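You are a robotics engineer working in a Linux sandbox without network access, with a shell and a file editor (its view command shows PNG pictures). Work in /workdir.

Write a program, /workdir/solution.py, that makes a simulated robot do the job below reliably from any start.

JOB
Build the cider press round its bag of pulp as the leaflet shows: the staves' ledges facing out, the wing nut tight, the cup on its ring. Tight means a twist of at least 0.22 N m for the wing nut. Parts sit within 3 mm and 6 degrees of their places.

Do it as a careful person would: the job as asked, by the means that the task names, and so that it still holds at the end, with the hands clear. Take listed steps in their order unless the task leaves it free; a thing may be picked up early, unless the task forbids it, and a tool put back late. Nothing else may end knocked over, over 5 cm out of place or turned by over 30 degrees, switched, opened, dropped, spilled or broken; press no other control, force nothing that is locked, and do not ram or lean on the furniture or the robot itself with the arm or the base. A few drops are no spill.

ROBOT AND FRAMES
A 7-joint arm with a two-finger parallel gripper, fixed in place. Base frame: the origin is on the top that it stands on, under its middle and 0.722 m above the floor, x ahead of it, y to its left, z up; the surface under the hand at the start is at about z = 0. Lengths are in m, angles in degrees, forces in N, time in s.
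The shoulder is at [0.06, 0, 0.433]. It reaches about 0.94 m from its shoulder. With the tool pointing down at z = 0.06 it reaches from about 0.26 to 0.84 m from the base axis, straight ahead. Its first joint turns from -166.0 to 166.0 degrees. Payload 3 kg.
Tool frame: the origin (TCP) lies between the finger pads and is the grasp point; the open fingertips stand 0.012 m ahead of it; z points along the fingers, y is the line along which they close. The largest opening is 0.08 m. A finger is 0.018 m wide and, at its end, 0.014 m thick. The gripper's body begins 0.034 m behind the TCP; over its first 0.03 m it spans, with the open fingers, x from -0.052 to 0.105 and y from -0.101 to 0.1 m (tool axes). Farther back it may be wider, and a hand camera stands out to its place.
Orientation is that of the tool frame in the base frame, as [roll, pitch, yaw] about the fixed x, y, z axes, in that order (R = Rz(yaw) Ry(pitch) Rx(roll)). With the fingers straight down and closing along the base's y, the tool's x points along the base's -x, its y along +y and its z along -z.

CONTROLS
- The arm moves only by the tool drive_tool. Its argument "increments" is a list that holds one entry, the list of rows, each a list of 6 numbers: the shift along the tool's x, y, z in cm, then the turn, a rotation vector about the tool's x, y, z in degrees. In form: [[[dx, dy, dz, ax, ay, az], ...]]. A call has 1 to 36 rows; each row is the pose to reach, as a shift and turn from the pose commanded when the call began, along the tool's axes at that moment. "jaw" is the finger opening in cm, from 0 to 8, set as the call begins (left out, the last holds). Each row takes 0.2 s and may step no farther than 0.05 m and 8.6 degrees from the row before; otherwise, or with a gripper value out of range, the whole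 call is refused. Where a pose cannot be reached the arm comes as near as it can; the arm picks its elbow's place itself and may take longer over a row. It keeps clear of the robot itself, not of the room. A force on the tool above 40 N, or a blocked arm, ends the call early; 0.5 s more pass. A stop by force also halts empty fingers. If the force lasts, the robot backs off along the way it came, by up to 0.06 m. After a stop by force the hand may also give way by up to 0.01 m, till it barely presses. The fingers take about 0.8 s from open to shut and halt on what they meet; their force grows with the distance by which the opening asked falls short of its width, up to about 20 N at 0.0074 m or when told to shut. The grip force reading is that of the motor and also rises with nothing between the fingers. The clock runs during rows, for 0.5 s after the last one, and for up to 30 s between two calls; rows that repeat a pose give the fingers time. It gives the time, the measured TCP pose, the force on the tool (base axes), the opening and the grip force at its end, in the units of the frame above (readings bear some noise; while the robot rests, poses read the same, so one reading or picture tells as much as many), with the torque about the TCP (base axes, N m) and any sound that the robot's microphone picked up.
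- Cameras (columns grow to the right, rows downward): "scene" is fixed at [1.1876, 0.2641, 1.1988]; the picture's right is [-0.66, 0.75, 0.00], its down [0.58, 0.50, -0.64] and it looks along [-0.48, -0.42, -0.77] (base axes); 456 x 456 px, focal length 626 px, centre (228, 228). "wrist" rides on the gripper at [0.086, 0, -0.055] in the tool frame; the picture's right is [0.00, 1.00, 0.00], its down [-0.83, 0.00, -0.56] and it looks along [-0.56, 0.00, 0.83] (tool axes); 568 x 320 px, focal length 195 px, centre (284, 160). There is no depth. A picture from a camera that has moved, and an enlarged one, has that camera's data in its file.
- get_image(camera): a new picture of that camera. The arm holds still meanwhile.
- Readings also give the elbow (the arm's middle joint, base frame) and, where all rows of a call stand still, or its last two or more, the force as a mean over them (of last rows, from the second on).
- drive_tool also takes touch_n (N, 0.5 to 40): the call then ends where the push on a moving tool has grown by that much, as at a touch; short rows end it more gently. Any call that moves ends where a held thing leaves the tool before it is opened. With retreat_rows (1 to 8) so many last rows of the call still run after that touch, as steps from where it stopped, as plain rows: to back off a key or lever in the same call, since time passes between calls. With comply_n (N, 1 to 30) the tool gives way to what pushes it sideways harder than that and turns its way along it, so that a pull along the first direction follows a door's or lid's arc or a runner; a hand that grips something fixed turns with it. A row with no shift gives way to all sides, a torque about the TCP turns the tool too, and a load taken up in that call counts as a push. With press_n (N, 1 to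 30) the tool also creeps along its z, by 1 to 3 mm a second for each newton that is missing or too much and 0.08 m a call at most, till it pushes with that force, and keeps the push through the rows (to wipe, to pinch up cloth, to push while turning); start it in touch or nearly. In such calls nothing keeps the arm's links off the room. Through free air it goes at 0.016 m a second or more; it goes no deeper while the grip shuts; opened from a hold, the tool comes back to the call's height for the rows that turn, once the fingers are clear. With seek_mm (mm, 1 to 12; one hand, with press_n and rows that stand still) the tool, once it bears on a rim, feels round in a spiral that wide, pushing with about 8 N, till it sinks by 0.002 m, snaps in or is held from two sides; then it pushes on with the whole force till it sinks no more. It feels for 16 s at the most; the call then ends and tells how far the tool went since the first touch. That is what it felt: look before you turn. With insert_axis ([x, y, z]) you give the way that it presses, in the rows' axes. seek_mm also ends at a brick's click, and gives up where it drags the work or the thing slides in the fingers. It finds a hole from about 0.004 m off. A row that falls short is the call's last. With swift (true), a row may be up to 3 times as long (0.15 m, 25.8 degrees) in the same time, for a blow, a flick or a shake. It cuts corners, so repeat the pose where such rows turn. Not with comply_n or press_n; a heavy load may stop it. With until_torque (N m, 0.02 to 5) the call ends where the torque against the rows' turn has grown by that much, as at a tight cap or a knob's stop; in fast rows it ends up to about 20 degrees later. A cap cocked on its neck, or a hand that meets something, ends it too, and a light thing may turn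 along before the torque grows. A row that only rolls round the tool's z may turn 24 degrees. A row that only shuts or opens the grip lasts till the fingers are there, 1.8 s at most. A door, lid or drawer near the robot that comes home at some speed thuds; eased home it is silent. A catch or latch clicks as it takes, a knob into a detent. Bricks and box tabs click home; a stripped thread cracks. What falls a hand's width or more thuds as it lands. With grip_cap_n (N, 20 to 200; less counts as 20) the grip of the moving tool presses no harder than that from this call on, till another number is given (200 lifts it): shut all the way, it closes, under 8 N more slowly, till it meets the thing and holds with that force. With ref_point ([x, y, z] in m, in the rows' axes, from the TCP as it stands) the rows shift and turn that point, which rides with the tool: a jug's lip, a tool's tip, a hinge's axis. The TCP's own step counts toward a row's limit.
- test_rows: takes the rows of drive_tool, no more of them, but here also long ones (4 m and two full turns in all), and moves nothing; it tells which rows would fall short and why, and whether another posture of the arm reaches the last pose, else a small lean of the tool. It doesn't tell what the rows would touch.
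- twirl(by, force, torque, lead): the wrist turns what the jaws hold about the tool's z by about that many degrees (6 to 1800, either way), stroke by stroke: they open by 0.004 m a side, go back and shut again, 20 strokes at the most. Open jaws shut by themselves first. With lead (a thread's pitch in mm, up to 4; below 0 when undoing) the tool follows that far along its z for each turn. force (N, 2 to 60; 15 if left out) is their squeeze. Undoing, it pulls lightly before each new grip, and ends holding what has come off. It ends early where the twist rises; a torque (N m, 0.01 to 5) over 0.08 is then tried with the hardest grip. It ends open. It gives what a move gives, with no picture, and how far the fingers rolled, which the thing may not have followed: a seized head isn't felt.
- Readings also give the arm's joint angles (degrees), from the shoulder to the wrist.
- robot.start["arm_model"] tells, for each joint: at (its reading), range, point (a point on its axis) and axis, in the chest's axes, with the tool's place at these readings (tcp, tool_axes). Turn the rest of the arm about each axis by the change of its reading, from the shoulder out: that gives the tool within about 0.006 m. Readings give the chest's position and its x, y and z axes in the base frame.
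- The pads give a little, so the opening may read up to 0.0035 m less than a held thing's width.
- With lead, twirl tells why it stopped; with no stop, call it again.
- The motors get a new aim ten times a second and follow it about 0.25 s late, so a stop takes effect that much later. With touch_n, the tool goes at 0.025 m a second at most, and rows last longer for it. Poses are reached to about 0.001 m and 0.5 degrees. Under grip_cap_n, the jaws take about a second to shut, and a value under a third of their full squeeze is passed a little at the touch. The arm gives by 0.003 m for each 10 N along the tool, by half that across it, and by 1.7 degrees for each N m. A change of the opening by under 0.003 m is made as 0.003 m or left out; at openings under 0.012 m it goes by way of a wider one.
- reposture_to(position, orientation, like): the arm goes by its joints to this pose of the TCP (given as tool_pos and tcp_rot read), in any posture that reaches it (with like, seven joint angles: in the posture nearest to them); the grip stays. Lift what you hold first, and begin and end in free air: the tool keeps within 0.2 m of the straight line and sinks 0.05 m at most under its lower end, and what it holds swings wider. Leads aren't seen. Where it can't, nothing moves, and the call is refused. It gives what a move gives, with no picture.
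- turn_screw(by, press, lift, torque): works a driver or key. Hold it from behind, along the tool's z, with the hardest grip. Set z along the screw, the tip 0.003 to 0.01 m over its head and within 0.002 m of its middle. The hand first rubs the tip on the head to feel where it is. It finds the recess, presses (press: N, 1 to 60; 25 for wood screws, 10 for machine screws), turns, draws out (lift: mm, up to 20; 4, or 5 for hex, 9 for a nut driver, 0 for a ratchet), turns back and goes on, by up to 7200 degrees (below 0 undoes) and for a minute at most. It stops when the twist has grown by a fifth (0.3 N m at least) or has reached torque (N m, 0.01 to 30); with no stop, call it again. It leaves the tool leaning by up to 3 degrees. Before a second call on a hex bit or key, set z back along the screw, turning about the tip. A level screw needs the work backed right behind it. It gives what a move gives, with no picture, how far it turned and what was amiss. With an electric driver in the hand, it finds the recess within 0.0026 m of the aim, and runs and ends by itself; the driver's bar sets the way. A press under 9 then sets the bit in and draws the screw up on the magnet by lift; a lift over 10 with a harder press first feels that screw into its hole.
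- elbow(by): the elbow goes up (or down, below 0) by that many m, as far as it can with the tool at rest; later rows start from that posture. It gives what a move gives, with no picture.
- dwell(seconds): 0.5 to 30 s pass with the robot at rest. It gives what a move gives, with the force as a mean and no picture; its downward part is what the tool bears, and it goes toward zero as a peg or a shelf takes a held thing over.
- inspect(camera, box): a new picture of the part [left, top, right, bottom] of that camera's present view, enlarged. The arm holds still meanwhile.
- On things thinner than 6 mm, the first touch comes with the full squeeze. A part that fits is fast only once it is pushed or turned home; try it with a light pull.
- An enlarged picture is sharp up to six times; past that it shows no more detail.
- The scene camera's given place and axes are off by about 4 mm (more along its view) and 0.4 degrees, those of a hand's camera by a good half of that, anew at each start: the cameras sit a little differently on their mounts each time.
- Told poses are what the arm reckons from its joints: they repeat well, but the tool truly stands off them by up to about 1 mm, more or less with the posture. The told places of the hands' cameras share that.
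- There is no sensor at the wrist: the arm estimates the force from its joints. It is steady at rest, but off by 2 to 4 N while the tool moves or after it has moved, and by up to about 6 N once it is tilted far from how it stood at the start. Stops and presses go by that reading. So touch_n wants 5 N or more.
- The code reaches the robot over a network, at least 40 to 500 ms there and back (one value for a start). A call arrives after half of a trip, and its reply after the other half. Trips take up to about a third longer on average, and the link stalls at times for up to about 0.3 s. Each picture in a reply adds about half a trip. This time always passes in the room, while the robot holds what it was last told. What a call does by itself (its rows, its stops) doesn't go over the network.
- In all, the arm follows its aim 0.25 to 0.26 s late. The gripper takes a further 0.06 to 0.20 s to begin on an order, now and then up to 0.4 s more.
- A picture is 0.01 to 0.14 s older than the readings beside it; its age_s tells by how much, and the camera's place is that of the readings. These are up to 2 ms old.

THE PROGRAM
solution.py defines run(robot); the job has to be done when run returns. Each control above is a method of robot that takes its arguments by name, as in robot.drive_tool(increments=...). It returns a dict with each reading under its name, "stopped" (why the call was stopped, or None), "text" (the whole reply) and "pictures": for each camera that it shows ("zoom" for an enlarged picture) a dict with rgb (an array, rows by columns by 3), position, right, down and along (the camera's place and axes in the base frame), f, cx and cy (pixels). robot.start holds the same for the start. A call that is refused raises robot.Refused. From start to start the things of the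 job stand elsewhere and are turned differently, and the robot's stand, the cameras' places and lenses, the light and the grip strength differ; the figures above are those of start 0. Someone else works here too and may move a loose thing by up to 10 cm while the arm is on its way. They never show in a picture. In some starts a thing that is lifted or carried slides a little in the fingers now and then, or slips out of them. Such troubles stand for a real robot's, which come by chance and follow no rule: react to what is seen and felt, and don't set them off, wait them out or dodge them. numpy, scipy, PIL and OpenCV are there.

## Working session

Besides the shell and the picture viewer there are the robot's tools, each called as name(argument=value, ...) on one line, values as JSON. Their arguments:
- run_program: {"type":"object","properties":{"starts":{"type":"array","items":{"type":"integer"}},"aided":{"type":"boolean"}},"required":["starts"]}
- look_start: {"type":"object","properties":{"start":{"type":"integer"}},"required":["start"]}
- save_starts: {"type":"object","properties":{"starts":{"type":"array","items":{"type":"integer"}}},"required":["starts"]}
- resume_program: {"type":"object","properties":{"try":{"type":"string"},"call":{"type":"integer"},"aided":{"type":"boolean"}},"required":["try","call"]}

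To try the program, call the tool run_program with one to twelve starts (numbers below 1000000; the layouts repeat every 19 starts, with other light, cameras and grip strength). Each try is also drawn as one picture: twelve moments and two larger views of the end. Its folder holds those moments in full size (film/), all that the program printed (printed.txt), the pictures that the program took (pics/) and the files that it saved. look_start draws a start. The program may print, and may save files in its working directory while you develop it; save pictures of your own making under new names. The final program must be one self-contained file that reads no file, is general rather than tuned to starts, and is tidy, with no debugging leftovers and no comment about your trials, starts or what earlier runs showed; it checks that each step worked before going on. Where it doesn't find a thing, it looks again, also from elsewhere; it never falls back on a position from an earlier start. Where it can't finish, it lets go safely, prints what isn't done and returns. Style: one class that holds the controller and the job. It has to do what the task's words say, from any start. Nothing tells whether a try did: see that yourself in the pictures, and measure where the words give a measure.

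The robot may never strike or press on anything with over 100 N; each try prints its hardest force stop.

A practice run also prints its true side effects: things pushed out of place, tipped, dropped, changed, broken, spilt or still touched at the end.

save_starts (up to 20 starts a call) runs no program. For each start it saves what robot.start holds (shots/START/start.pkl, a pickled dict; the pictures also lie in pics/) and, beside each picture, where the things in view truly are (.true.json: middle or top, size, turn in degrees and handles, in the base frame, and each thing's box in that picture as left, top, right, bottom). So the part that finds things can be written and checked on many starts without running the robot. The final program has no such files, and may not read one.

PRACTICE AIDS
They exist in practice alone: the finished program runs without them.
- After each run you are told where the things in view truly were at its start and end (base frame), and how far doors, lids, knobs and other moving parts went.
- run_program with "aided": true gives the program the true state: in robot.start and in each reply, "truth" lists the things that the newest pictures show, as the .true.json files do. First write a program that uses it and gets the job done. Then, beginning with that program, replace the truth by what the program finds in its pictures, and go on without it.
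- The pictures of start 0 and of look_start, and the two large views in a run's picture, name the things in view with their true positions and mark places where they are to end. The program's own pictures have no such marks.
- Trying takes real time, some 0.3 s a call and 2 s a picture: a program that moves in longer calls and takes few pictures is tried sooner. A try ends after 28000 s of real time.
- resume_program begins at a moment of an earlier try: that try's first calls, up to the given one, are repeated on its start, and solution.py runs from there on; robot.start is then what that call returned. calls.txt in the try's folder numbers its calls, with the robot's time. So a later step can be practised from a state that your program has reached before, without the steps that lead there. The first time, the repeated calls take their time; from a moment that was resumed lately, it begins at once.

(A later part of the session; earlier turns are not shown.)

```bash
cd /workdir; sed -n '515,1055p' runs/015_start8/printed.txt | grep -v "view \|  round \|likeness\|stand moved\|  held \|line up" | cut -c1-230 | head -230
```

```text
Setback: the arm refused a posture: it found no way there; nothing moved.
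== 745 half plate seat [208.6 102.1   7.4][ -0.7  -1.4 -90.1] grip [26.  20.  34.5][-180.  -20.  -90.] [   1.   47.   23.  142.  142.  -17. -120.] [ 28.  15.  21. 141.  15.  40.  36.] 1.0 cpu 66
   swing off 3.13 [-56. -58.  97. 164.  73.  74. -31.] [-57. -55.  97. 164.  72.  71. -30.] None
   swing off 4.1 [ -15.   42.   39.  145.  137.  -28. -116.] [ -13.   41.   36.  144.  141.  -27. -120.] None
  confirm half plate [209.  101.6   6.8][ -0.5  -1.8 -89.5] moved [0.0009, 0.73] support 0.8 62.77
  confirm half plate [209.2 101.9   6.9][ -0.4  -1.9 -89.5] moved [0.0004, 0.17] support 0.8 62.2
  feel None short [-0.02 -0.08  0.35] force [-1.3 -0.7  1.2]
  gripped 0.0129 0.014 44.3 [-1.1 -0.4  1.4]
  drop seat caution 0.6 room 0.0012 [ 29.  15.  20. 140.  15.  41.  36.]
refused [ -14.2   38.1   40.8  149.5  138.1  -26.8 -114.1] [-13.85 -15.49  43.56 140.33 114.24  -3.16  50.11] it found no way there; nothing moved
refused [-16.1  11.7  44.4 145.1 124.8 -15.3 -30.8] [-13.85 -15.49  43.56 140.33 114.24  -3.16  50.11] it found no way there; nothing moved
refused [-16.1  11.7  44.4 145.1 124.8 -15.3 -30.8] [-14.98  -1.9   43.98 142.71 119.52  -9.23   9.66] it found no way there; nothing moved
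Setback: the arm refused a posture: it found no way there; nothing moved.
  drop seat caution 0.6 room 0.0012 [ 29.  15.  20. 140.  15.  41.  36.]
refused [-16.1  11.7  44.4 145.1 124.8 -15.3 -30.8] [ -1.74  -2.32  49.44 136.21  18.53  61.12  36.  ] it found no way there; nothing moved
refused [-16.1  11.7  44.4 145.1 124.8 -15.3 -30.8] [ -8.92   4.69  46.92 140.66  71.67  22.91   2.6 ] it found no way there; nothing moved
  feel stopped in row 33: TOUCH short [0.05 0.8  2.51] force [ 0.3 -0.5  0.8]
  seated? [ 0.1   0.75 -1.49]
  in seat [  1.9   0.2 146.9][-0.5 -0.5 -0.1] 0.0011 0.67 [0.85] 64.26
## state 10 time 799.5 cpu 67
== 800 half plate stage [120.3 264.8   7.6][-7.4  1.  87.7] grip [26.  0. 25.][180.   0.   0.] [102.  43.  -8. 136. 147.  -4.  42.] [ 92.  43.  -0. 132.   2.   5.  90.] 1.0 cpu 69
   swing off 3.5 [ 88.  24.   8. 144. 141. -17.  46.] [ 89.  25.   6. 143. 144. -17.  42.] None
  confirm half plate [120.8 265.8   7.7][-8.2 -1.7 89.1] moved [0.0011, 3.13] support 0.82 85.08
  confirm half plate [121.1 263.9   6.6][-8.2  1.4 88.9] moved [0.0023, 3.09] support 0.81 70.15
  STOP 816.0 stopped in row 7: the force on the tool passed its limit at 40 N (the readings are from after the stop); the commanded pose is now the measured one 0.0794 [1.3 1.3 1.4]
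  feel stopped in row 7: the force on the tool passed its limit at 40 N (the readings are from after the stop); the commanded pose is now the measured one short [-0.75 -0.61  1.19] force [1.3 1.3 1.4]
  gripped 0.0711 0.071 43.5 [1.4 1.8 2.4]
  drop stage caution 1.0 room 0.02 [ 95.  43.  -3. 132.   4.   4.  90.]
refused [ 76.3  20.   18.4 145.6 139.8 -22.3  43. ] [ 71.67 -10.16  20.06 139.86   2.69  49.29  90.  ] it found no way there; nothing moved
refused [ 76.3  20.   18.4 145.6 139.8 -22.3  43. ] [ 73.98   4.92  19.23 142.73  71.24  13.49  66.5 ] it found no way there; nothing moved
   swing off 3.18 [ 71.   5.  22. 143.  72.  13.  66.] [ 74.   5.  19. 143.  71.  13.  66.] None
  feel None short [ 1.14  0.31 -0.06] force [-0.9  0.7  0.8]
  feel stopped in row 9: TOUCH short [1.04 0.81 3.14] force [-0.6  0.2  1.1]
  confirm half plate [ 73.  479.8  -0.3][  -0.3    0.2 -179.8] moved [0.001, 0.2] support 0.74 84.89
== 839 half plate seat [ 73.  479.8  -0.3][  -0.3    0.2 -179.8] grip [26.  20.  31.5][-180.  -20.  -90.] [  56.   48.   24.  126. -135.   16.  -66.] [101.  16. -38. 148. -39.  13. -78.] 1.0 cpu 71
  confirm half plate [ 72.9 479.3  -1.8][  -0.6    0.4 -179.9] moved [0.0016, 0.38] support 0.7 64.22
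  confirm half plate [ 73.1 479.3  -1.6][  -0.4   -0.1 -179.4] moved [0.0003, 0.78] support 0.69 62.17
  feel None short [ 0.48  0.81 -0.42] force [0.3 0.8 0.3]
  gripped 0.0129 0.014 44.2 [0.4 0.6 0.1]
  drop seat caution 1.0 room 0.0014 [102.  17. -39. 148. -39.  14. -78.]
   swing off 4.71 [ 70.   4.  -7. 147. -44.  27. -78.] [ 75.   4. -11. 147. -44.  27. -78.] None
  feel stopped in row 33: TOUCH short [0.03 1.38 3.1 ] force [-0.7  0.1  0.1]
  seated? [-0.26  1.46 -0.9 ]
  in seat [ -1.5  -0.1 146.5][  0.5  -0.3 179.8] 0.0008 0.56 [0.81] 62.63
## state 11 time 876.5 cpu 71
== 876 block seat [389.5  97.9   7. ][   1.3    0.1 -105.1] grip [34.  0. 21.][-180.  -20. -180.] [ -58.   58.   33.  141. -129.   11. -162.] [ 72.  20. -12. 127.  -7.  51. -24.] 1.0 cpu 73
  confirm block [389.6  97.5   7.2][   1.3   -0.  -104.6] moved [0.0005, 0.43] support 0.83 33.98
  confirm block [389.8  97.6   7.8][   1.2   -0.  -105. ] moved [0.0006, 0.34] support 0.84 33.68
  feel None short [-0.65  0.52 -0.39] force [0.2 0.1 2. ]
  gripped 0.0192 0.02 44.4 [0.2 0.1 2.1]
  drop seat caution 1.0 room 0.007 [ 70.  20. -10. 127.  -7.  51. -24.]
  feel None short [0.02 0.28 1.71] force [-1.2  0.5  5.4]
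  seated? [-0.12  0.24 -2.29]
  in seat [ -0.1  19.2 173.1][  0.1   0.4 179.9] 0.0019 0.48 [0.79] 33.95
## state 12 time 926.2 cpu 74
== 926 block stage [152.4 375.9   7.2][   1.5   -0.1 -110.4] grip [34.  0. 18.][-180.  -30. -180.] [  23.   49.   36.  148. -159.   42.  -48.] [93. 58. -1. 91.  2. 61.  0.] 1.0 cpu 76
  confirm block [153.  377.6   5.5][   2.2    4.9 -110.5] moved [0.0025, 5.08] support 0.84 33.85
Setback: the hand has too little room at a block.
== 936 block DRAG [153.  377.6   5.5][   2.2    4.9 -110.5] to [148.2 368.7   5.5][   2.2    4.9 -134.5] 0.05 [  85.   37.   -4.  138.  -67.   29. -192.] 1.0
  confirm block [153.  376.7   7.3][   1.8    0.3 -109.9] moved [0.002, 4.7] support 0.81 40.25
  confirm block [152.7 376.3   7.9][  -1.9    1.  -108.2] moved [0.0008, 4.07] support 0.87 40.87
  feel stopped in row 13: TOUCH short [-3.13  2.44  9.15] force [-0.3  0.6  0.3]
Setback: the fingers met something on their way to a block.
   swing off 6.24 [   9.   -3.   62.  126.    2.   70. -137.] [   2.   -3.   68.  126.    3.   70. -138.] None
block [0.78] []
  search block False 4 [['[152.1 377.2   6.8][-1.3 -0.1 69.7]', 0.78]]
== 972 block stage [152.1 377.2   6.8][-1.3 -0.1 69.7] grip [-34.   0.  18.][180. -30.   0.] [  22.   50.   36.  148. -160.   42.  -48.] [93. 58. -1. 91.  2. 61.  0.] 1.0 cpu 82
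  confirm block [152.5 377.7   5.4][-0.7 -3.6 69.8] moved [0.0016, 3.58] support 0.84 33.79
Setback: the hand has too little room at a block.
== 982 block DRAG [152.5 377.7   5.4][-0.7 -3.6 69.8] to [157.6 377.7   5.4][-0.7 -3.6 57.8] 0.05 [  85.   37.   -4.  138.  -67.   29. -192.] 1.0
  confirm block [152.7 376.9   7.6][ 2.7 -1.1 71.7] moved [0.0023, 4.65] support 0.84 41.12
  confirm block [152.7 376.8   8. ][ 2.3 -1.2 72.3] moved [0.0004, 0.75] support 0.85 43.03
  feel stopped in row 14: TOUCH short [-2.61  2.35  7.9 ] force [ 0.4  1.  -0.6]
  dragged None [-2.5  1.9  8.8]
  confirm block [158.8 376.7   7.7][ 3.4 -1.9 62.2] moved [0.0016, 2.81] support 0.85 43.12
== 1003 block seat [158.8 376.7   7.7][ 3.4 -1.9 62.2] grip [-34.   0.  21.][180. -20.   0.] [  40.   42.   24.  142. -156.   26.  -30.] [ 67.  17.  -3. 131. -10.  51. -18.] 1.0 cpu 87
  confirm block [158.  377.    7.3][ 3.2 -1.8 59.7] moved [0.0009, 2.51] support 0.82 33.98
  confirm block [159.3 376.    8.1][-1.3 -0.8 59.7] moved [0.0019, 4.68] support 0.83 33.73
  feel None short [ 0.47  0.99 -0.7 ] force [ 1.   0.5 -2.1]
  gripped 0.0192 0.02 43.9 [ 1.2  0.2 -2. ]
  STOP 1019.7 stopped in row 9: the held thing left the tool; the commanded pose is now the measured one 0.0 [ 1.1 -0.4  0.3]
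Setback: the block slipped out of the fingers.
   swing off 10.24 [103.  -4.   2. 145. -28.  59.  42.] [114.  -4.  -9. 145. -29.  59.  42.] None
block [0.79] []
  search block False 4 [['[152.6 382.3   7.2][-0.1 -0.1 51.1]', 0.79]]
== 1035 block seat [152.6 382.3   7.2][-0.1 -0.1 51.1] grip [-26.   0.  18.][180. -10.   0.] [108.  45. -14. 132. 137.   4.  90.] [ 73.  13. -10. 139.  -4.  37. -24.] 1.0 cpu 89
   swing off 5.12 [ 51.   6.  11. 128.  89.  35.  33.] [ 56.   6.   6. 128.  89.  35.  33.] None
   swing off 5.8 [ 96.  26.  -3. 141. 138.  -8.  84.] [ 96.  25.  -2. 142. 133.  -8.  90.] None
  confirm block [152.8 381.9   7.4][-1.1 -1.7 51.1] moved [0.0005, 1.81] support 0.81 33.52
  confirm block [151.1 380.7   3.2][ 0.6 12.3 50.7] moved [0.0047, 14.09] support 0.78 33.72
Setback: the hand has too little room at a block.
== 1052 block seat [151.1 380.7   3.2][ 0.6 12.3 50.7] grip [-26.   0.  18.][180. -30.   0.] [  52.   41.   17.  138. -137.   21.  -30.] [ 75.  22. -10. 125. -10.  62. -18.] 1.0 cpu 91
   swing off 4.39 [ 70.  28.   4. 111.  34. -20.  11.] [ 71.  28.   2. 111.  30. -20.  15.] None
  confirm block [152.6 382.2   6.5][-0.5 -1.7 51.3] moved [0.0039, 14.05] support 0.84 33.91
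Setback: the hand has too little room at a block.
== 1064 block seat [152.6 382.2   6.5][-0.5 -1.7 51.3] grip [-26.   0.  21.][180. -20.   0.] [  57.   40.   15.  140. -141.   25.  -24.] [ 66.  16.  -2. 132. -11.  50. -18.] 1.0 cpu 92
   swing off 4.22 [  65.   18.   10.  153. -132.   16.  -26.] [  69.   18.    7.  153. -133.   15.  -24.] None
  confirm block [153.  383.1   5.9][-0.5 -1.7 51.4] moved [0.0011, 0.15] support 0.84 34.0
  confirm block [152.1 382.8   8.4][ 1.6 -0.9 51.2] moved [0.0026, 2.26] support 0.8 33.49
  feel None short [ 0.09  1.09 -0.08] force [-0.6  0.9 -0.9]
  gripped 0.0192 0.02 44.5 [-0.7  0.9 -0.7]
  drop seat caution 1.0 room 0.0021 [ 67.  17.  -3. 132. -11.  51. -18.]
  feel stopped in row 11: TOUCH short [0.18 0.43 2.23] force [-1.9  0.2  2.5]
  seated? [-0.14  0.9  -1.77]
  in seat [ -0.7 -19.3 173.3][ 0.3 -0.3 -0.7] 0.0019 0.88 [0.83] 33.99
## state 13 time 1097.9 cpu 93
== 1098 disc seat [265.9  -4.7   7.5][ 0.7  0.2 87.8] grip [ 0.  0. 15.][180.   0. 100.] [  18.   41.   -7.  150.  155.   10. -150.] [ -23.   31.   74.  144.  -52.   39. -156.] 1.0 cpu 96
   swing off 3.36 [  -7.   10.    2.  152.  158.   11. -109.] [ -10.   10.    5.  151.  158.   10. -109.] None
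   swing off 10.6 [   4.   18.    8.  160.  144.   -4. -139.] [   3.   19.    7.  158.  152.   -5. -150.] None
  confirm disc [265.8  -4.7   9.5][ 0.2  0.3 91.9] moved [0.002, 4.19] support 0.73 41.53
Setback: the hand did not get where it was to go: None.
== 1113 disc seat [265.8  -4.7   9.5][ 0.2  0.3 91.9] grip [ 0.  0. 15.][180. -10.  40.] [ -25.   44.    6.  145. -153.   -1. -180.] [-23.  32.  73. 143. -37.  39.  90.] 1.0 cpu 99
   swing off 4.8 [-62. -70.  64. 163.  59.  78. -58.] [-65. -74.  65. 162.  62.  82. -60.] None
  confirm disc [265.9  -4.1   9.3][-0.1  0.6 95. ] moved [0.0006, 3.14] support 0.86 40.08
  confirm disc [265.9  -4.4   9.3][-0.3  0.5 91.4] moved [0.0003, 3.64] support 0.79 41.58
  feel None short [-0.68  0.46 -0.27] force [0.9 0.3 1.5]
  gripped 0.0553 0.056 43.7 [1.5 0.2 2.4]
  drop seat caution 1.0 room 0.0032 [ -0.  17.  56. 141. -25.  42.   6.]
refused [  -6.8   16.6   -9.7  155.9 -152.7  -17.4 -174.6] [-25.89 -14.2   19.13 162.6  -54.33  22.15 -81.3 ] it found no way there; nothing moved
refused [  -6.8   16.6   -9.7  155.9 -152.7  -17.4 -174.6] [ -16.35    1.2     4.72  159.25 -103.51    2.37 -127.95] it found no way there; nothing moved
   swing off 3.53 [ -13.    9.   -2.  158. -126.   -7. -155.] [ -12.    9.   -2.  158. -128.   -8. -151.] None
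refused [-34.  -12.6  64.  154.5   8.3  56.4  10.2] [-27.7   17.29  85.25 139.49 -24.55  51.63   6.  ] it found no way there; nothing moved
  feel stopped in row 36: TOUCH short [0.03 0.35 3.26] force [ 0.   0.5 -0.1]
  seated? [ 0.22  0.6  -0.74]
  in seat [ -0.4   0.7 194.4][  0.   -0.3 -60.1] 0.001 0.34 [0.85] 37.78
## state 14 time 1168.3 cpu 100
== 1168 wing nut seat [379.  -40.7   7.5][  -0.3   -0.2 -116.9] grip [ 0.  0. 16.][180.   0.   0.] [ -10.   44.   -6.  132. -143.   -6.   66.] [-43. -12. 104. 147.  22.  32.  72.] 1.0 cpu 100
   swing off 3.06 [ 74. -56. -97. 156. -80.  57. -19.] [ 73. -59. -97. 156. -82.  60. -18.] None
   swing off 4.7 [  12.   29.  -28.  140. -136.  -20.   61.] [  10.   29.  -26.  139. -140.  -19.   66.] None
  confirm wing nut [378.6 -40.4   8.3][  -0.2   -0.1 -116.9] moved [0.0009, 0.16] support 0.86 72.91
  confirm wing nut [379.1 -40.5   8.8][  -0.1   -0.1 -116.9] moved [0.0007, 0.0776] support 0.86 66.89
  feel None short [-0.11  0.69 -0.49] force [-1.   0.8  0.3]
  gripped 0.0283 0.03 44.5 [-0.6  0.3  0.4]
  drop seat caution 1.0 room 0.0129 [148. -75. -90. 141. -81.  79. -42.]
refused [  22.    26.   -38.1  141.  -138.3  -23.7   64.5] [  84.59  -26.87  -60.61  140.7  -108.44   31.49   11.25] it found no way there; nothing moved
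   swing off 3.49 [  81.  -24.  -58.  140. -107.   29.   12.] [  85.  -27.  -61.  141. -108.   31.   11.] None
   swing off 4.73 [146. -75. -84. 141. -76.  82. -43.] [147. -80. -83. 140. -79.  87. -42.] None
## state 15 time 1206.8 cpu 101
  feel stopped in row 12: TOUCH short [-0.3   0.17  5.96] force [ 0.1 -3.  -1.9]
  stroke 0 height [ -0.28  -0.33 215.97] [ 0.1 -3.  -1.9] [0.41 0.14 0.01] [ 147.6  -82.5  -89.2  140.9  -84.7   84.6 -184.2]
    turned None [ -0.33   0.16 215.46] [ 1.6 -3.7  5.5] [0.42 0.38 0.  ] -139.4 0.0283
    turned None [ -0.14   0.65 214.76] [ 5.3 -6.2 -1.3] [0.57 0.67 0.05] -94.6 0.0287
    turned None [  0.19   0.64 214.27] [ 3.4 -2.7  1. ] [0.14 0.32 0.  ] -50.5 0.0283
    turned None [  0.67   0.31 213.76] [ 1.4 -3.1  1.7] [ 0.35  0.16 -0.01] -6.7 0.0283
  feel None short [-0.7  0.3 -0.9] force [ 0.  -0.9  0.3]
  stroke 1 height [ -0.81  -0.48 212.87] [ 3.3  0.4 -0.1] [-0.02 -0.03  0.05] [ 147.7  -78.1  -90.5  141.   -83.    80.3 -184.2]
    turned None [ -0.73   0.3  212.67] [2.  1.4 5.6] [-0.04 -0.16  0.05] -139.7 0.0283
    turned None [ -0.64   0.84 212.17] [ 1.2  0.4 11.2] [ 0.38 -0.04  0.13] -95.6 0.0283
    turned None [  0.38   0.63 211.76] [ 3.  -2.6  3.3] [ 0.36  0.25 -0.07] -51.7 0.0283
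    turned None [  0.96   0.1  211.56] [ 3.3 -2.   0. ] [0.41 0.31 0.11] -8.1 0.0283
  feel None short [-0.6  0.4 -1.7] force [ 0.2 -0.3 -1.4]
  stroke 2 height [ -0.7   -0.74 209.87] [ 2.1  0.6 -0.8] [ 0.02 -0.14  0.09] [ 147.8  -75.   -91.5  141.1  -81.5   77.3 -184.6]
    turned None [ -0.76  -0.26 209.57] [ 0.7 -0.1  3.5] [-0.18 -0.22  0.06] -140.4 0.0283
    turned None [ -0.34   0.17 208.87] [ 2.9 -3.6  5.2] [0.43 0.5  0.09] -96.0 0.0283
    turned None [  0.03   0.19 208.46] [-1.5 -0.6 10.6] [-0.1  -0.32  0.18] -52.2 0.0283
    turned None [  0.3   -0.22 208.06] [ 0.6 -0.5  5.1] [0.09 0.21 0.14] -9.1 0.0283
  feel None short [-0.4 -0.2 -1.6] force [0.7 0.3 0.6]
  stroke 3 height [ -0.58  -0.93 206.57] [2.  1.1 1.1] [ 0.01 -0.09  0.08] [ 148.1  -72.4  -92.4  141.1  -80.5   74.9 -184.8]
    turned None [ -0.6   -0.33 206.17] [ 0.9 -4.9 10.9] [0.6  0.53 0.05] -140.4 0.0283
    turned None [ -0.22   0.12 205.47] [3.3 1.  0.1] [-0.11  0.17  0.04] -96.4 0.0283
    turned None [  0.34   0.17 205.16] [-2.6 -0.3  8.1] [-0.25 -0.55  0.15] -53.0 0.0283
    turned None [  0.76  -0.17 204.67] [ 2.4 -2.4  1. ] [0.42 0.39 0.11] -9.8 0.0283
  feel None short [-0.1  0.2 -0.4] force [-0.3 -0.2  0.2]
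  stroke 4 height [ -0.67  -0.74 203.57] [ 0.6  0.6 -0.5] [-0.04 -0.29  0.03] [ 148.4  -70.5  -93.2  141.2  -80.2   73.1 -184.5]
    turned None [ -0.8   -0.33 203.17] [-0.2  1.6  3.3] [-0.4  -0.79  0.01] -140.7 0.0297
    turned None [ -0.48   0.09 202.77] [-3.4 10.4  1.2] [-0.49 -0.83  0.17] -96.6 0.0297
  STOP 1307.9 stopped in row 7: the torque grew by the amount asked; the commanded pose is now the measured one 0.0297 [-1.7 -7.3 12.3]
    turned stopped in row 7: the torque grew by the amount asked; the commanded pose is now the measured one [ -0.3    0.19 202.67] [-1.7 -7.3 12.3] [ 0.59 -0.29  0.08] -72.6 0.0297
  in seat [  0.4   1.5 203. ][ 0.1  0.3 87.3] 0.0171 0.28 [0.21] 72.22
## state 16 time 1312.5 cpu 101
== 1312 cup seat [ 248.8 -105.1   11. ][ 2.3  1.4 84.5] grip [ 0.  0. 26.][-180.   40. -130.] [-118.   76.   52.  145.  -74.   76. -120.] [ -48.   77.   39.  141. -126.    9.    0.] 1.0 cpu 103
   swing off 3.72 [-120.   78.   68.  141.  -65.   89. -121.] [-122.   82.   69.  140.  -66.   92. -120.] None
  confirm cup [ 249.5 -103.4    9.5][ 1.3 -0.7 82.7] moved [0.0023, 2.97] support 0.68 61.76
  confirm cup [ 251.2 -104.8   10. ][ 0.5 -0.3 81.4] moved [0.0022, 1.62] support 0.69 58.14
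  feel None short [-0.65  1.25 -0.34] force [ 1.5 -0.7 -1.5]
  gripped 0.0518 0.05 44.1 [ 1.7 -0.6 -1.1]
  drop seat caution 1.0 room 0.0075 [ -48.   77.   39.  141. -126.   10.    0.]
refused [-105.8   36.4   70.1  150.6  -78.3   22.4 -114.2] [ -91.84   -6.74   58.43  151.73 -103.25  -27.   -105.56] it found no way there; nothing moved
   swing off 3.67 [ -95.   13.   61.  151.  -91.   -4. -109.] [ -99.   15.   64.  151.  -91.   -2. -110.] None
   swing off 4.64 [ -87.   -6.   54.  151. -105.  -26. -104.] [ -92.   -7.   58.  152. -103.  -27. -106.] None
refused [ -87.2   -5.6   53.9  151.3 -105.2  -26.2 -104. ] [ -47.54   55.61   38.71  150.23 -118.28   -3.52    0.  ] it found no way there; nothing moved
   swing off 4.4 [ -48.   56.   39.  151. -115.   -2.   -4.] [ -48.   56.   39.  150. -118.   -4.    0.] None
  feel None short [ 0.38  1.3  -0.38] force [ 0.8 -1.1  0.2]
  feel stopped in row 5: TOUCH short [0.37 1.1  7.52] force [0.9 0.4 1. ]
  seated? [0.37 1.1  3.52]
  feel None short [-0.06  0.24 -0.3 ] force [ 2.5 -1.7 -1.4]
  feel stopped in row 5: TOUCH short [-0.08  0.04  7.2 ] force [ 1.7 -1.1 -0.1]
  seated? [-0.08  0.04  3.2 ]
  feel None short [0.1  0.49 0.39] force [-0.7  0.4 -1.8]
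  feel stopped in row 5: TOUCH short [-0.01  0.39  7.19] force [ 0.5 -0.6 -0.6]
  seated? [-0.01  0.39  3.19]
  feel None short [ 0.13  1.67 -0.48] force [ 1.3 -0.6 -0.8]
  feel stopped in row 5: TOUCH short [-0.28  1.67  7.22] force [1.1 0.2 0.2]
  seated? [-0.28  1.67  3.22]
  feel None short [-0.21  1.17 -0.34] force [ 2.  -0.2 -2. ]
  feel stopped in row 5: TOUCH short [-0.32  1.48  7.36] force [ 1.8  0.4 -1.2]
  seated? [-0.32  1.48  3.36]
Setback: the cup would not go home.
  drop seat caution 1.0 room 0.0072 [ -47.   76.   39.  140. -124.    9.    0.]
  feel None short [-0.    0.57 -0.42] force [ 1.5 -0.2 -0.9]
  feel stopped in row 5: TOUCH short [0.09 0.46 7.48] force [ 1.7  0.1 -0.1]
  seated? [0.09 0.46 3.48]
  feel None short [-0.56  0.44 -0.69] force [ 0.1 -0.1 -2.9]
  feel stopped in row 5: TOUCH short [0.13 1.03 7.21] force [-0.2  1.1 -2.2]
  seated? [0.13 1.03 3.21]
  feel None short [ 0.31  0.66 -0.54] force [ 0.8 -0.6 -1.5]
  feel stopped in row 5: TOUCH short [0.3  0.65 6.96] force [ 2.3  0.  -0.7]
  seated? [0.3  0.65 2.96]
  feel None short [-0.25  1.07  0.66] force [-0.1  0.5 -0.8]
  feel stopped in row 6: TOUCH short [-0.16  0.66  7.26] force [ 0.  -0.2  1. ]
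  seated? [-0.16  0.66  3.26]
  feel None short [0.53 1.02 0.47] force [ 0.5  2.  -0.3]
  feel stopped in row 5: TOUCH short [0.43 0.91 6.97] force [0.9 1.3 1.2]
  seated? [0.43 0.91 2.97]
Setback: the cup would not go home.
  drop seat caution 1.0 room 0.0073 [ -47.   76.   39.  140. -124.    9.    0.]
   swing off 5.3 [ -47.   55.   38.  151. -112.   -4.   -5.] [ -46.   55.   38.  150. -117.   -5.    0.] None
  feel None short [-0.63  0.81 -0.52] force [ 1.4 -0.6  0.1]
  feel stopped in row 5: TOUCH short [-0.54  0.69  7.18] force [ 1.6 -1.3  0.2]
  seated? [-0.54  0.69  3.18]
  feel None short [-0.74  1.31 -0.2 ] force [ 1.2 -1.1 -1.8]
  feel stopped in row 5: TOUCH short [-0.64  1.2   7.6 ] force [ 1.6 -0.8 -0.4]
  seated? [-0.64  1.2   3.6 ]
  feel None short [-1.02  0.44 -0.67] force [ 2.   0.3 -1.8]
  feel stopped in row 5: TOUCH short [-1.03  0.23  7.13] force [ 1.9  0.3 -1.7]
  seated? [-1.03  0.23  3.13]
  feel None short [-0.3   0.59  0.64] force [ 1.5 -0.5 -0.1]
  feel stopped in row 5: TOUCH short [-0.1   0.68  7.34] force [ 1.8 -0.1  0.7]
  seated? [-0.1   0.68  3.34]
  feel None short [-0.75  0.87 -0.15] force [ 1.  -1.5 -2.1]
```

View /workdir/runs/015_start8/film.png

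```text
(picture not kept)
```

```bash
cd /workdir; grep -n "view \|state 1[3-7]\|in seat\|stand moved" runs/015_start8/printed.txt | sed -n '/state 14/,/state 16/p' | cut -c1-150; cat dev/t_views.py; python3 - <<'E'
import json,glob
for s in (0,8):
    for f in glob.glob(f'shots/{s}/pics/*scene*.true.json'):
        d=json.load(open(f))
        for t in (d if isinstance(d,list) else d.get('things',d)):
            if any(k in str(t) for k in ('cup','nut','disc','stand')): print(s,t)
E
```

```text
769:## state 14 time 1168.3 cpu 100
774:   [view 239]
776:   [view 240]
780:   [view 241]
786:   [view 242]
787:  stand moved [-0.41  0.24 -0.22  1.25  0.72  0.45] support 0.87 182.86
788:   [view 243]
790:   [view 244]
791:  stand moved [-0.14  0.04  0.32 -2.06  2.43  2.21] support 0.81 124.1
792:   [view 245]
794:## state 15 time 1206.8 cpu 101
825:  stand moved [-0.49  0.5  -0.43  1.42 -3.65  6.33] support 0.86 275.48
826:   [view 246]
827:   [view 247]
828:  in seat [  0.4   1.5 203. ][ 0.1  0.3 87.3] 0.0171 0.28 [0.21] 72.22
829:## state 16 time 1312.5 cpu 101
"""t_views.py run cols scale n1 n2 ... -> pics/views.png"""
import sys; sys.path.insert(0,'/workdir/dev')
from devlib import *
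G=load(*ALL); globals().update(G)
def getview(run,n):
    d=pickle.load(open('%s/v%03d.pk'%(run,n),'rb')); v=Record(**d['view']); v.image=cv2.imread('%s/v%03d.png'%(run,n))[...,::-1].astype(np.float32)
    v.blockers=[Record(shape=finger_shape(round(2*(b*1000-27.5))),pose=v.tool) for b in d['blockers']]
    return v,[make_thing(*t) for t in d['things']],[make_thing(*t) for t in d['others']],d['tag']
if __name__=='__main__':
    run=glob.glob('runs/%s*'%sys.argv[1])[0]; ims=[]
    for n in sys.argv[4:]:
        v,T,O,tag=getview(run,abs(int(n))); im=overlay(G,v,T if int(n)>0 else [],T+O,float(sys.argv[3])); cv2.putText(im,n+' '+tag,(4,16),0,.55,(0,255,255),1); ims.append(im)
    grid(ims,int(sys.argv[2]),'pics/views.png')
0 {'name': 'press stand', 'centre': [0.391, -0.297, 0.12], 'size': [0.245, 0.176, 0.222], 'yaw': 179.0, 'tilt': 0, 'foot_top_z': [0.009, 0.231], 'box': [206, 177, 325, 285]}
0 {'name': 'iron disc', 'centre': [0.03, -0.181, 0.015], 'size': [0.056, 0.053, 0.012], 'yaw': 179.0, 'tilt': 0, 'foot_top_z': [0.009, 0.021], 'box': [375, 169, 398, 187]}
0 {'name': 'enamel cup', 'centre': [0.327, -0.141, 0.027], 'size': [0.052, 0.051, 0.036], 'yaw': -73.0, 'tilt': 0, 'foot_top_z': [0.009, 0.045], 'box': [324, 236, 347, 261]}
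8 {'name': 'press stand', 'centre': [0.299, 0.347, 0.12], 'size': [0.245, 0.176, 0.222], 'yaw': -90.0, 'tilt': 0, 'foot_top_z': [0.009, 0.231], 'box': [197, 168, 309, 275]}
8 {'name': 'iron disc', 'centre': [0.266, -0.004, 0.015], 'size': [0.056, 0.053, 0.012], 'yaw': 12.0, 'tilt': 0, 'foot_top_z': [0.009, 0.021], 'box': [328, 209, 346, 217]}
8 {'name': 'enamel cup', 'centre': [0.251, -0.104, 0.027], 'size': [0.052, 0.051, 0.036], 'yaw': -12.0, 'tilt': 0, 'foot_top_z': [0.009, 0.045], 'box': [351, 195, 368, 209]}
```

```bash
cd /workdir; export OMP_NUM_THREADS=1 OPENBLAS_NUM_THREADS=1; python3 dev/t_views.py 015_start8 3 0.9 -243 -246 247 -250 -251 252; sed -n '829,870p' runs/015_start8/printed.txt | cut -c1-170
```

```text
## state 16 time 1312.5 cpu 101
== 1312 cup seat [ 248.8 -105.1   11. ][ 2.3  1.4 84.5] grip [ 0.  0. 26.][-180.   40. -130.] [-118.   76.   52.  145.  -74.   76. -120.] [ -48.   77.   39.  141. -126.  
   swing off 3.72 [-120.   78.   68.  141.  -65.   89. -121.] [-122.   82.   69.  140.  -66.   92. -120.] None
  confirm cup [ 249.5 -103.4    9.5][ 1.3 -0.7 82.7] moved [0.0023, 2.97] support 0.68 61.76
   [view 248]
  confirm cup [ 251.2 -104.8   10. ][ 0.5 -0.3 81.4] moved [0.0022, 1.62] support 0.69 58.14
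   [view 249]
  feel None short [-0.65  1.25 -0.34] force [ 1.5 -0.7 -1.5]
  gripped 0.0518 0.05 44.1 [ 1.7 -0.6 -1.1]
  held cup change [ 0.28  0.86  0.27 -5.07  4.11 -0.73] support [0.69] 33.08 0.0518
   [view 250]
  drop seat caution 1.0 room 0.0075 [ -48.   77.   39.  141. -126.   10.    0.]
refused [-105.8   36.4   70.1  150.6  -78.3   22.4 -114.2] [ -91.84   -6.74   58.43  151.73 -103.25  -27.   -105.56] it found no way there; nothing moved
   swing off 3.67 [ -95.   13.   61.  151.  -91.   -4. -109.] [ -99.   15.   64.  151.  -91.   -2. -110.] None
   swing off 4.64 [ -87.   -6.   54.  151. -105.  -26. -104.] [ -92.   -7.   58.  152. -103.  -27. -106.] None
refused [ -87.2   -5.6   53.9  151.3 -105.2  -26.2 -104. ] [ -47.54   55.61   38.71  150.23 -118.28   -3.52    0.  ] it found no way there; nothing moved
   swing off 4.4 [ -48.   56.   39.  151. -115.   -2.   -4.] [ -48.   56.   39.  150. -118.   -4.    0.] None
  held cup change [ 0.1   0.06 -0.12 -3.75  8.36 -3.02] support [0.72] 33.05 0.0518
   [view 251]
  stand moved [ 0.06 -0.5   0.71  2.96  0.24  6.33] support 0.8 72.39
   [view 252]
  held cup change [ 0.09  0.13 -0.1  -1.21  4.41 -2.85] support [0.67] 33.04 0.0518
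   [view 253]
  stand moved [ 0.59 -0.3  -0.18 -0.9   0.93 -0.15] support 0.52 9.09
   [view 254]
  line up [-0.37  0.37  0.48] [ 0.3  -0.08  0.19]
  held cup change [ 0.02  0.02 -0.    1.88  1.37 -2.9 ] support [0.69] 33.04 0.0518
   [view 255]
  stand moved [ 0.07 -0.41  0.26 -0.89  0.55 -0.63] support 0.53 10.76
   [view 256]
  line up [-0.18 -0.06 -0.38] [ 0.36 -0.24  0.38]
  feel None short [ 0.38  1.3  -0.38] force [ 0.8 -1.1  0.2]
  feel stopped in row 5: TOUCH short [0.37 1.1  7.52] force [0.9 0.4 1. ]
  seated? [0.37 1.1  3.52]
  held cup change [-0.07 -0.07  0.07  1.51 -2.99  0.02] support [0.64] 33.05 0.0514
   [view 257]
  stand moved [-0.02 -0.21  0.16 -0.2   0.12 -0.64] support 0.5 9.29
   [view 258]
  line up [-0.08 -0.68  0.41] [-0.55  0.38 -0.03]
  held cup change [ 0.07  0.03 -0.01  1.18  0.87 -1.88] support [0.64] 33.06 0.0514
   [view 259]
  stand moved [-0.24 -0.11  0.1   0.17  0.14 -0.5 ] support 0.59 11.71
```

View /workdir/pics/views.png

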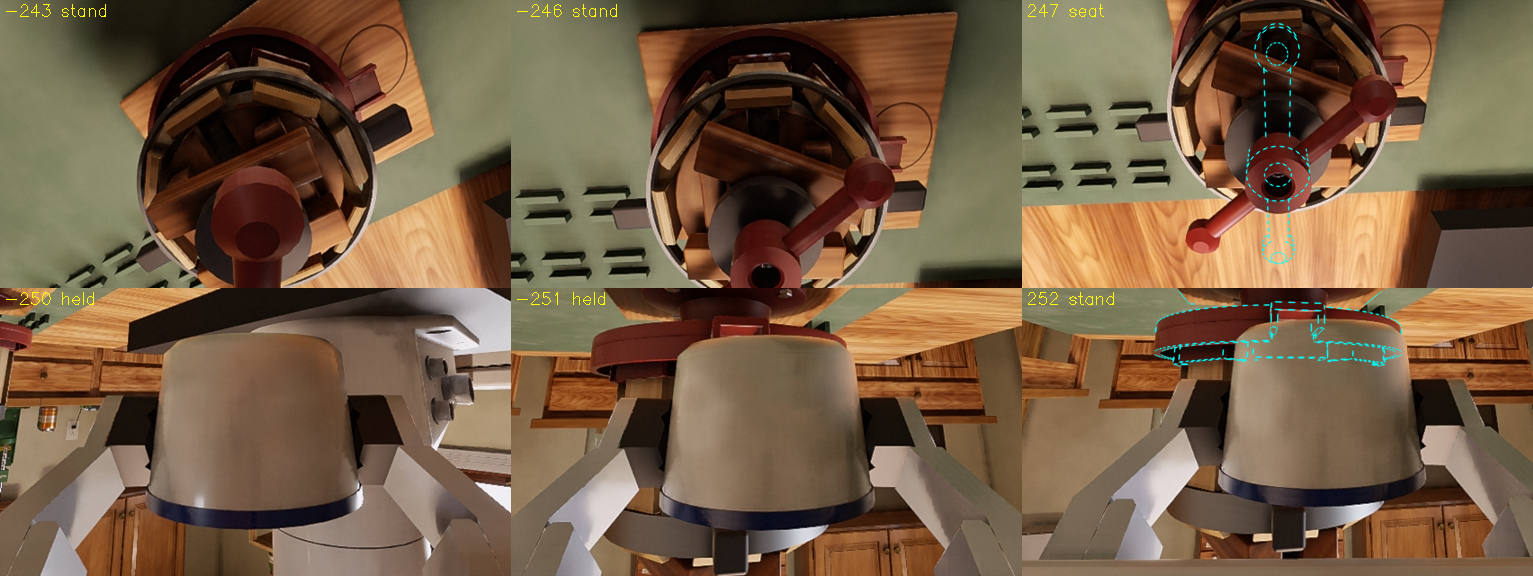

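```bash
cd /workdir; cat dev/build.py; cat > dev/x_nut.py <<'E'


def run(robot):
    job = CiderPress(robot); job.take_stock(); self=job
    nut=job.held
    def rel(): return 1000 * (inverse(self.stand.pose) @ self.tool @ self.hold)[:3, 3]
    def truth(tag):
        r=robot.get_image(camera='wrist')
        log('   truth',tag,[(t['name'][:7],t['centre'],t['yaw']) for t in r['truth'] if t['name'][:4] in ('pack','iron','wing','pres')])
    truth('start')
    self.feel(shift(z=-0.02) @ self.aim)
    log('touch',rel())
    self.move(shift(z=0.001)@self.aim)
    base=self.aim; 
    for stroke in range(7):
        for part in range(6):
            self.move(self.aim @ turn(Z, 30)@shift(z=0.004/12), swing=5, until_torque=0.3)
            log("    turned",stroke,part, self.stopped, rel(), self.force, self.torque, self.joints[6], self.width)
            if self.stopped: break
        view=self.snap(corners_of(make_thing('wing nut',self.tool@self.hold)))
        fits=[refit(make_thing('wing nut',self.tool@self.hold@turn(Z,a)),[view],self.others(),leeway(1,2,0.5,8),self.random) for a in (0,20,40)]
        fit=max(fits,key=lambda t:t.support); log('  nut in stand',show(inverse(self.stand.pose)@fit.pose),'vs hold',show(inverse(self.tool@self.hold)@fit.pose),fit.support)
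        log_view('nut',view,[fit],self.others())
        truth(stroke)
        if self.stopped: break
        self.held=None; here=self.aim
        self.jaws(0.04)
        self.move(*[here @ shift(z=-0.026) @ turn(Z, -a) for a in (0, 90, 180)], here@turn(Z,-180), swing=8)
        self.jaws(0); self.held=nut
        log('  regrip',self.width,self.force,self.torque)
    self.held=None; self.jaws(0.04); self.move(self.aim@shift(z=-0.08))
    truth('end')
E
tools/res.sh 015_start8 15 x_nut; grep -n "1206.8" runs/015_start8/calls.txt | cut -c1-200
```

```text
"""build.py [final] [extra part ...]: writes solution.py"""
import sys,re,ast
final='final' in sys.argv; extra=[a for a in sys.argv[1:] if a!='final']
parts=['p1_geom']+([] if final else ['dbg'])+['p2_arm','p3_vision','p4_shapes','p4b_grips','p5_find','p6_control','p7_plan','p8_job']+extra
src=''.join(open('/workdir/dev/%s.py'%p).read() for p in parts)
if final: src=''.join(l for l in src.splitlines(True) if not re.match(r'\s*log(_\w+)?\(',l))
ast.parse(src); open('/workdir/solution.py','w').write(src); print(len(src.splitlines()),'lines')
1859 lines
runs/015_start8 time 1206.8
831 1206.8 s drive_tool
831:831 1206.8 s drive_tool
```

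```bash
cd /workdir; sed -n '826,840p' runs/015_start8/calls.txt | cut -c1-200; head -3 runs/015_start8/calls.txt
```

```text
826 1198.9 s inspect
827 1199.1 s inspect
828 1200.1 s drive_tool
829 1204.3 s drive_tool
830 1205.5 s drive_tool
831 1206.8 s drive_tool
832 1207.0 s inspect
833 1207.2 s inspect
834 1210.4 s drive_tool
835 1213.0 s drive_tool
836 1215.7 s drive_tool
837 1218.3 s drive_tool
838 1221.4 s drive_tool
839 1223.3 s drive_tool
840 1229.1 s drive_tool
1 1.0 s drive_tool
2 2.5 s reposture_to
3 2.6 s inspect
```

resume_program(try="015_start8", call=833, aided=true)

```text
start 8: the program ran to its end; ended at 1351 s after 83 calls; force stops 0; side effects: none; picture: runs/016_start8/film.png
truly, at the start (base frame, m): press stand middle [0.299, 0.347, 0.12], turned -90.0 degrees; stave middle [0.136, 0.78, 0.062], turned -128.0 degrees; stave middle [0.141, 0.672, 0.062], turned -163.0 degrees; stave middle [0.204, 0.812, 0.062], turned 122.0 degrees; stave middle [0.33, 0.568, 0.062], turned -164.0 degrees; stave middle [0.418, 0.543, 0.062], turned 41.0 degrees; stave middle [0.073, 0.464, 0.016], turned -26.0 degrees; stave middle [0.455, 0.426, 0.062], turned -40.0 degrees; stave middle [0.459, 0.619, 0.062], turned -8.0 degrees; hoop middle [0.351, 0.743, 0.017], turned 79.0 degrees; half plate middle [0.12, 0.294, 0.021], turned 89.0 degrees; half plate middle [0.209, 0.074, 0.023], turned -90.0 degrees; packing block middle [0.152, 0.377, 0.019], turned -110.0 degrees; packing block middle [0.389, 0.098, 0.019], turned -105.0 degrees; iron disc middle [0.266, -0.004, 0.015], turned 12.0 degrees; enamel cup middle [0.251, -0.104, 0.027], turned -12.0 degrees
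truly, at the end (base frame, m): press stand middle [0.299, 0.348, 0.12], turned -89.0 degrees; stave middle [0.299, 0.315, 0.128], turned 1.0 degrees; stave middle [0.298, 0.436, 0.128], turned -179.0 degrees; stave middle [0.342, 0.333, 0.128], turned 46.0 degrees; stave middle [0.256, 0.332, 0.128], turned -44.0 degrees; stave middle [0.238, 0.375, 0.128], turned -90.0 degrees; stave middle [0.256, 0.418, 0.128], turned -135.0 degrees; stave middle [0.341, 0.419, 0.128], turned 136.0 degrees; stave middle [0.359, 0.376, 0.128], turned 91.0 degrees; hoop middle [0.299, 0.374, 0.166], turned -89.0 degrees; half plate middle [0.299, 0.406, 0.169], turned 90.0 degrees; half plate middle [0.3, 0.346, 0.169], turned -90.0 degrees; packing block middle [0.156, 0.383, 0.019], turned -118.0 degrees; packing block middle [0.321, 0.375, 0.193], turned 88.0 degrees; iron disc middle [0.299, 0.375, 0.207], turned 110.0 degrees; enamel cup middle [0.251, -0.104, 0.027], turned -12.0 degrees
 4.4 -2.1] [-0.42 -0.15  0.13] -64.5 0.0283
    turned 4 4 None [ -0.43   0.37 208.26] [ 1.  -1.6  1.6] [ 0.31  0.22 -0.11] -34.5 0.0283
    turned 4 5 None [ -0.28   0.25 208.16] [-2.1  1.5  0.9] [0.29 0.14 0.13] -4.7 0.0283
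  nut in stand [  0.5   0.3 211.8][-0.1  0.1 22.6] vs hold [ 0.3 -0.   3.5][-0.  -0.5  0.1] 0.8
   [view 5]
   truth 4 [['press s', [0.3, 0.35, 0.12], -89.0], ['packing', [0.16, 0.38, 0.019], -118.0], ['packing', [0.32, 0.38, 0.19], 90.0], ['iron di', [0.3, 0.38, 0.21], 131.0]]
  regrip 0.0283 [ 1.2  1.4 -0.8] [-0.07 -0.25  0.02]
    turned 5 0 None [ -1.08   0.09 207.97] [ 2.3 -2.6 -0.1] [-0.06 -0.09  0.04] -154.2 0.0283
    turned 5 1 None [ -1.01   0.11 207.57] [ 0.3 -3.3  3.1] [0.76 0.34 0.1 ] -124.1 0.0283
    turned 5 2 None [ -0.76   0.47 206.97] [-1.8  1.1  1.8] [ 0.34 -0.37  0.13] -94.4 0.0283
    turned 5 3 None [ -0.55   0.45 206.66] [-0.4  7.   1.3] [-0.53 -0.4   0.18] -64.7 0.0283
    turned 5 4 None [ -0.32   0.49 206.46] [ 0.3 -0.8 -0.9] [0.18 0.15 0.01] -34.5 0.0283
    turned 5 5 None [ -0.08   0.18 206.26] [-0.1  0.1  0.2] [-0.17 -0.37  0.02] -4.7 0.0283
  nut in stand [  0.5   0.2 211.1][-0.3  0.1 22.5] vs hold [ 0.1 -0.1  4.6][-0.2 -0.2  0.1] 0.76
   [view 6]
   truth 5 [['press s', [0.3, 0.35, 0.12], -89.0], ['packing', [0.16, 0.38, 0.019], -118.0], ['packing', [0.32, 0.38, 0.19], 90.0], ['iron di', [0.3, 0.38, 0.21], 131.0]]
  regrip 0.0283 [2.3 2.1 0.1] [ 0.04 -0.12  0.09]
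    turned 6 0 None [ -1.14  -0.1  206.27] [ 3.  -4.1  0.1] [0.56 0.44 0.02] -154.1 0.0283
    turned 6 1 None [ -1.04   0.26 205.77] [ 0.5 -6.7  2.7] [0.6  0.27 0.02] -124.1 0.0283
    turned 6 2 None [ -0.64   0.47 205.27] [ 1.8 -6.3  4.6] [ 0.42  0.51 -0.06] -93.9 0.0283
    turned 6 3 None [ -0.45   0.32 204.96] [-1.3 -0.1  5.2] [ 0.08 -0.14  0.04] -64.4 0.0283
    turned 6 4 None [ -0.18   0.36 204.76] [-1.4  4.2 -1.5] [-0.24 -0.46  0.2 ] -34.8 0.0283
    turned 6 5 None [ -0.03   0.06 204.86] [ 2.1 -2.1  1.4] [ 0.28  0.38 -0.04] -4.7 0.0283
  nut in stand [  0.5   0.3 210.4][-0.3  0.3 22.4] vs hold [ 0.1 -0.1  5.4][-0.1 -0.4  0.1] 0.76
   [view 7]
   truth 6 [['press s', [0.3, 0.35, 0.12], -89.0], ['packing', [0.16, 0.38, 0.019], -118.0], ['packing', [0.32, 0.37, 0.19], 88.0], ['iron di', [0.3, 0.38, 0.21], 111.0]]
  regrip 0.0287 [-0.3 -0.8  2.7] [ 0.1  -0.05 -0.05]
   truth end [['press s', [0.3, 0.35, 0.12], -89.0], ['packing', [0.16, 0.38, 0.019], -118.0], ['packing', [0.32, 0.38, 0.19], 88.0], ['iron di', [0.3, 0.38, 0.21], 110.0]]
```

```bash
cd /workdir; grep -v "turned [0-9] [1-4]" runs/016_start8/printed.txt | cut -c1-210 | head -50; export OMP_NUM_THREADS=1; python3 dev/t_views.py 016_start8 3 0.9 1 4 -7
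```

```text
   truth start [['press s', [0.3, 0.35, 0.12], -90.0], ['packing', [0.16, 0.38, 0.019], -118.0], ['packing', [0.32, 0.37, 0.19], 89.0], ['iron di', [0.3, 0.38, 0.21], 130.0]]
  feel stopped in row 13: TOUCH short [ 0.5 -0.5 10. ] force [-1.8  0.9 -1.2]
touch [ -0.1   -0.14 216.37]
    turned 0 0 None [ -0.21   0.1  216.27] [ 0.   0.  -5.2] [-0.27 -0.56  0.11] -154.3 0.0283
    turned 0 5 None [ -0.11   0.44 215.27] [ 6.2  1.2 -3.5] [0.17 0.59 0.07] -4.8 0.0283
  nut in stand [  0.3   0.5 215.2][-0.  -0.  22.5] vs hold [ 0.2 -0.  -0.2][ 0.  -0.   0.1] 0.82
   [view 1]
   truth 0 [['press s', [0.3, 0.35, 0.12], -89.0], ['packing', [0.16, 0.38, 0.019], -118.0], ['packing', [0.32, 0.38, 0.19], 90.0], ['iron di', [0.3, 0.38, 0.21], 130.0]]
  regrip 0.0283 [ 1.5 -0.1 -0.2] [ 0.03 -0.08  0.  ]
    turned 1 0 None [ -0.53  -0.07 215.27] [ 3.2 -2.  -0.3] [0.29 0.31 0.07] -154.5 0.0283
    turned 1 5 None [ -0.49   0.21 213.76] [ 1.9  5.6 -1.8] [0.28 0.37 0.13] -4.9 0.0283
  nut in stand [  0.5   0.4 214.4][-0.2  0.1 22.4] vs hold [ 0.6 -0.1  0.4][-0.1 -0.4  0.1] 0.83
   [view 2]
   truth 1 [['press s', [0.3, 0.35, 0.12], -89.0], ['packing', [0.16, 0.38, 0.019], -118.0], ['packing', [0.32, 0.38, 0.19], 90.0], ['iron di', [0.3, 0.38, 0.21], 130.0]]
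  regrip 0.0287 [2.6 1.2 0.5] [ 0.02 -0.1   0.02]
    turned 2 0 None [ -1.12   0.04 213.87] [ 2.7 -1.4  0.6] [0.21 0.27 0.09] -154.2 0.0283
    turned 2 5 None [ -0.11   0.37 211.96] [2.1 0.5 0.5] [0.51 0.17 0.16] -5.0 0.0283
  nut in stand [  0.6   0.4 213.7][-0.2 -0.  22.5] vs hold [ 0.3 -0.1  1.5][-0.1 -0.4  0.1] 0.83
   [view 3]
   truth 2 [['press s', [0.3, 0.35, 0.12], -89.0], ['packing', [0.16, 0.38, 0.019], -118.0], ['packing', [0.32, 0.38, 0.19], 90.0], ['iron di', [0.3, 0.38, 0.21], 131.0]]
  regrip 0.0283 [ 2.3  1.2 -0.2] [ 0.07 -0.18  0.09]
    turned 3 0 None [ -1.55  -0.09 211.68] [ 3.6  5.3 -0.3] [-0.28  0.05  0.11] -154.7 0.0283
    turned 3 5 None [ -0.17   0.29 210.36] [ 3.2 -0.7 -0.6] [0.16 0.35 0.  ] -5.0 0.0283
  nut in stand [  0.6   0.3 212.8][-0.1  0.1 22.3] vs hold [ 0.  -0.   2.2][ 0.  -0.2  0.1] 0.81
   [view 4]
   truth 3 [['press s', [0.3, 0.35, 0.12], -89.0], ['packing', [0.16, 0.38, 0.019], -118.0], ['packing', [0.32, 0.38, 0.19], 90.0], ['iron di', [0.3, 0.38, 0.21], 131.0]]
  regrip 0.0283 [0.1 0.7 0.9] [ 0.02 -0.17  0.11]
    turned 4 0 None [ -0.95   0.02 209.57] [ 3.3 -3.3  1.1] [0.47 0.43 0.07] -153.9 0.0283
    turned 4 5 None [ -0.28   0.25 208.16] [-2.1  1.5  0.9] [0.29 0.14 0.13] -4.7 0.0283
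  nut in stand [  0.5   0.3 211.8][-0.1  0.1 22.6] vs hold [ 0.3 -0.   3.5][-0.  -0.5  0.1] 0.8
   [view 5]
   truth 4 [['press s', [0.3, 0.35, 0.12], -89.0], ['packing', [0.16, 0.38, 0.019], -118.0], ['packing', [0.32, 0.38, 0.19], 90.0], ['iron di', [0.3, 0.38, 0.21], 131.0]]
  regrip 0.0283 [ 1.2  1.4 -0.8] [-0.07 -0.25  0.02]
    turned 5 0 None [ -1.08   0.09 207.97] [ 2.3 -2.6 -0.1] [-0.06 -0.09  0.04] -154.2 0.0283
    turned 5 5 None [ -0.08   0.18 206.26] [-0.1  0.1  0.2] [-0.17 -0.37  0.02] -4.7 0.0283
  nut in stand [  0.5   0.2 211.1][-0.3  0.1 22.5] vs hold [ 0.1 -0.1  4.6][-0.2 -0.2  0.1] 0.76
   [view 6]
   truth 5 [['press s', [0.3, 0.35, 0.12], -89.0], ['packing', [0.16, 0.38, 0.019], -118.0], ['packing', [0.32, 0.38, 0.19], 90.0], ['iron di', [0.3, 0.38, 0.21], 131.0]]
  regrip 0.0283 [2.3 2.1 0.1] [ 0.04 -0.12  0.09]
    turned 6 0 None [ -1.14  -0.1  206.27] [ 3.  -4.1  0.1] [0.56 0.44 0.02] -154.1 0.0283
    turned 6 5 None [ -0.03   0.06 204.86] [ 2.1 -2.1  1.4] [ 0.28  0.38 -0.04] -4.7 0.0283
  nut in stand [  0.5   0.3 210.4][-0.3  0.3 22.4] vs hold [ 0.1 -0.1  5.4][-0.1 -0.4  0.1] 0.76
   [view 7]
   truth 6 [['press s', [0.3, 0.35, 0.12], -89.0], ['packing', [0.16, 0.38, 0.019], -118.0], ['packing', [0.32, 0.37, 0.19], 88.0], ['iron di', [0.3, 0.38, 0.21], 111.0]]
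  regrip 0.0287 [-0.3 -0.8  2.7] [ 0.1  -0.05 -0.05]
   truth end [['press s', [0.3, 0.35, 0.12], -89.0], ['packing', [0.16, 0.38, 0.019], -118.0], ['packing', [0.32, 0.38, 0.19], 88.0], ['iron di', [0.3, 0.38, 0.21], 110.0]]
```

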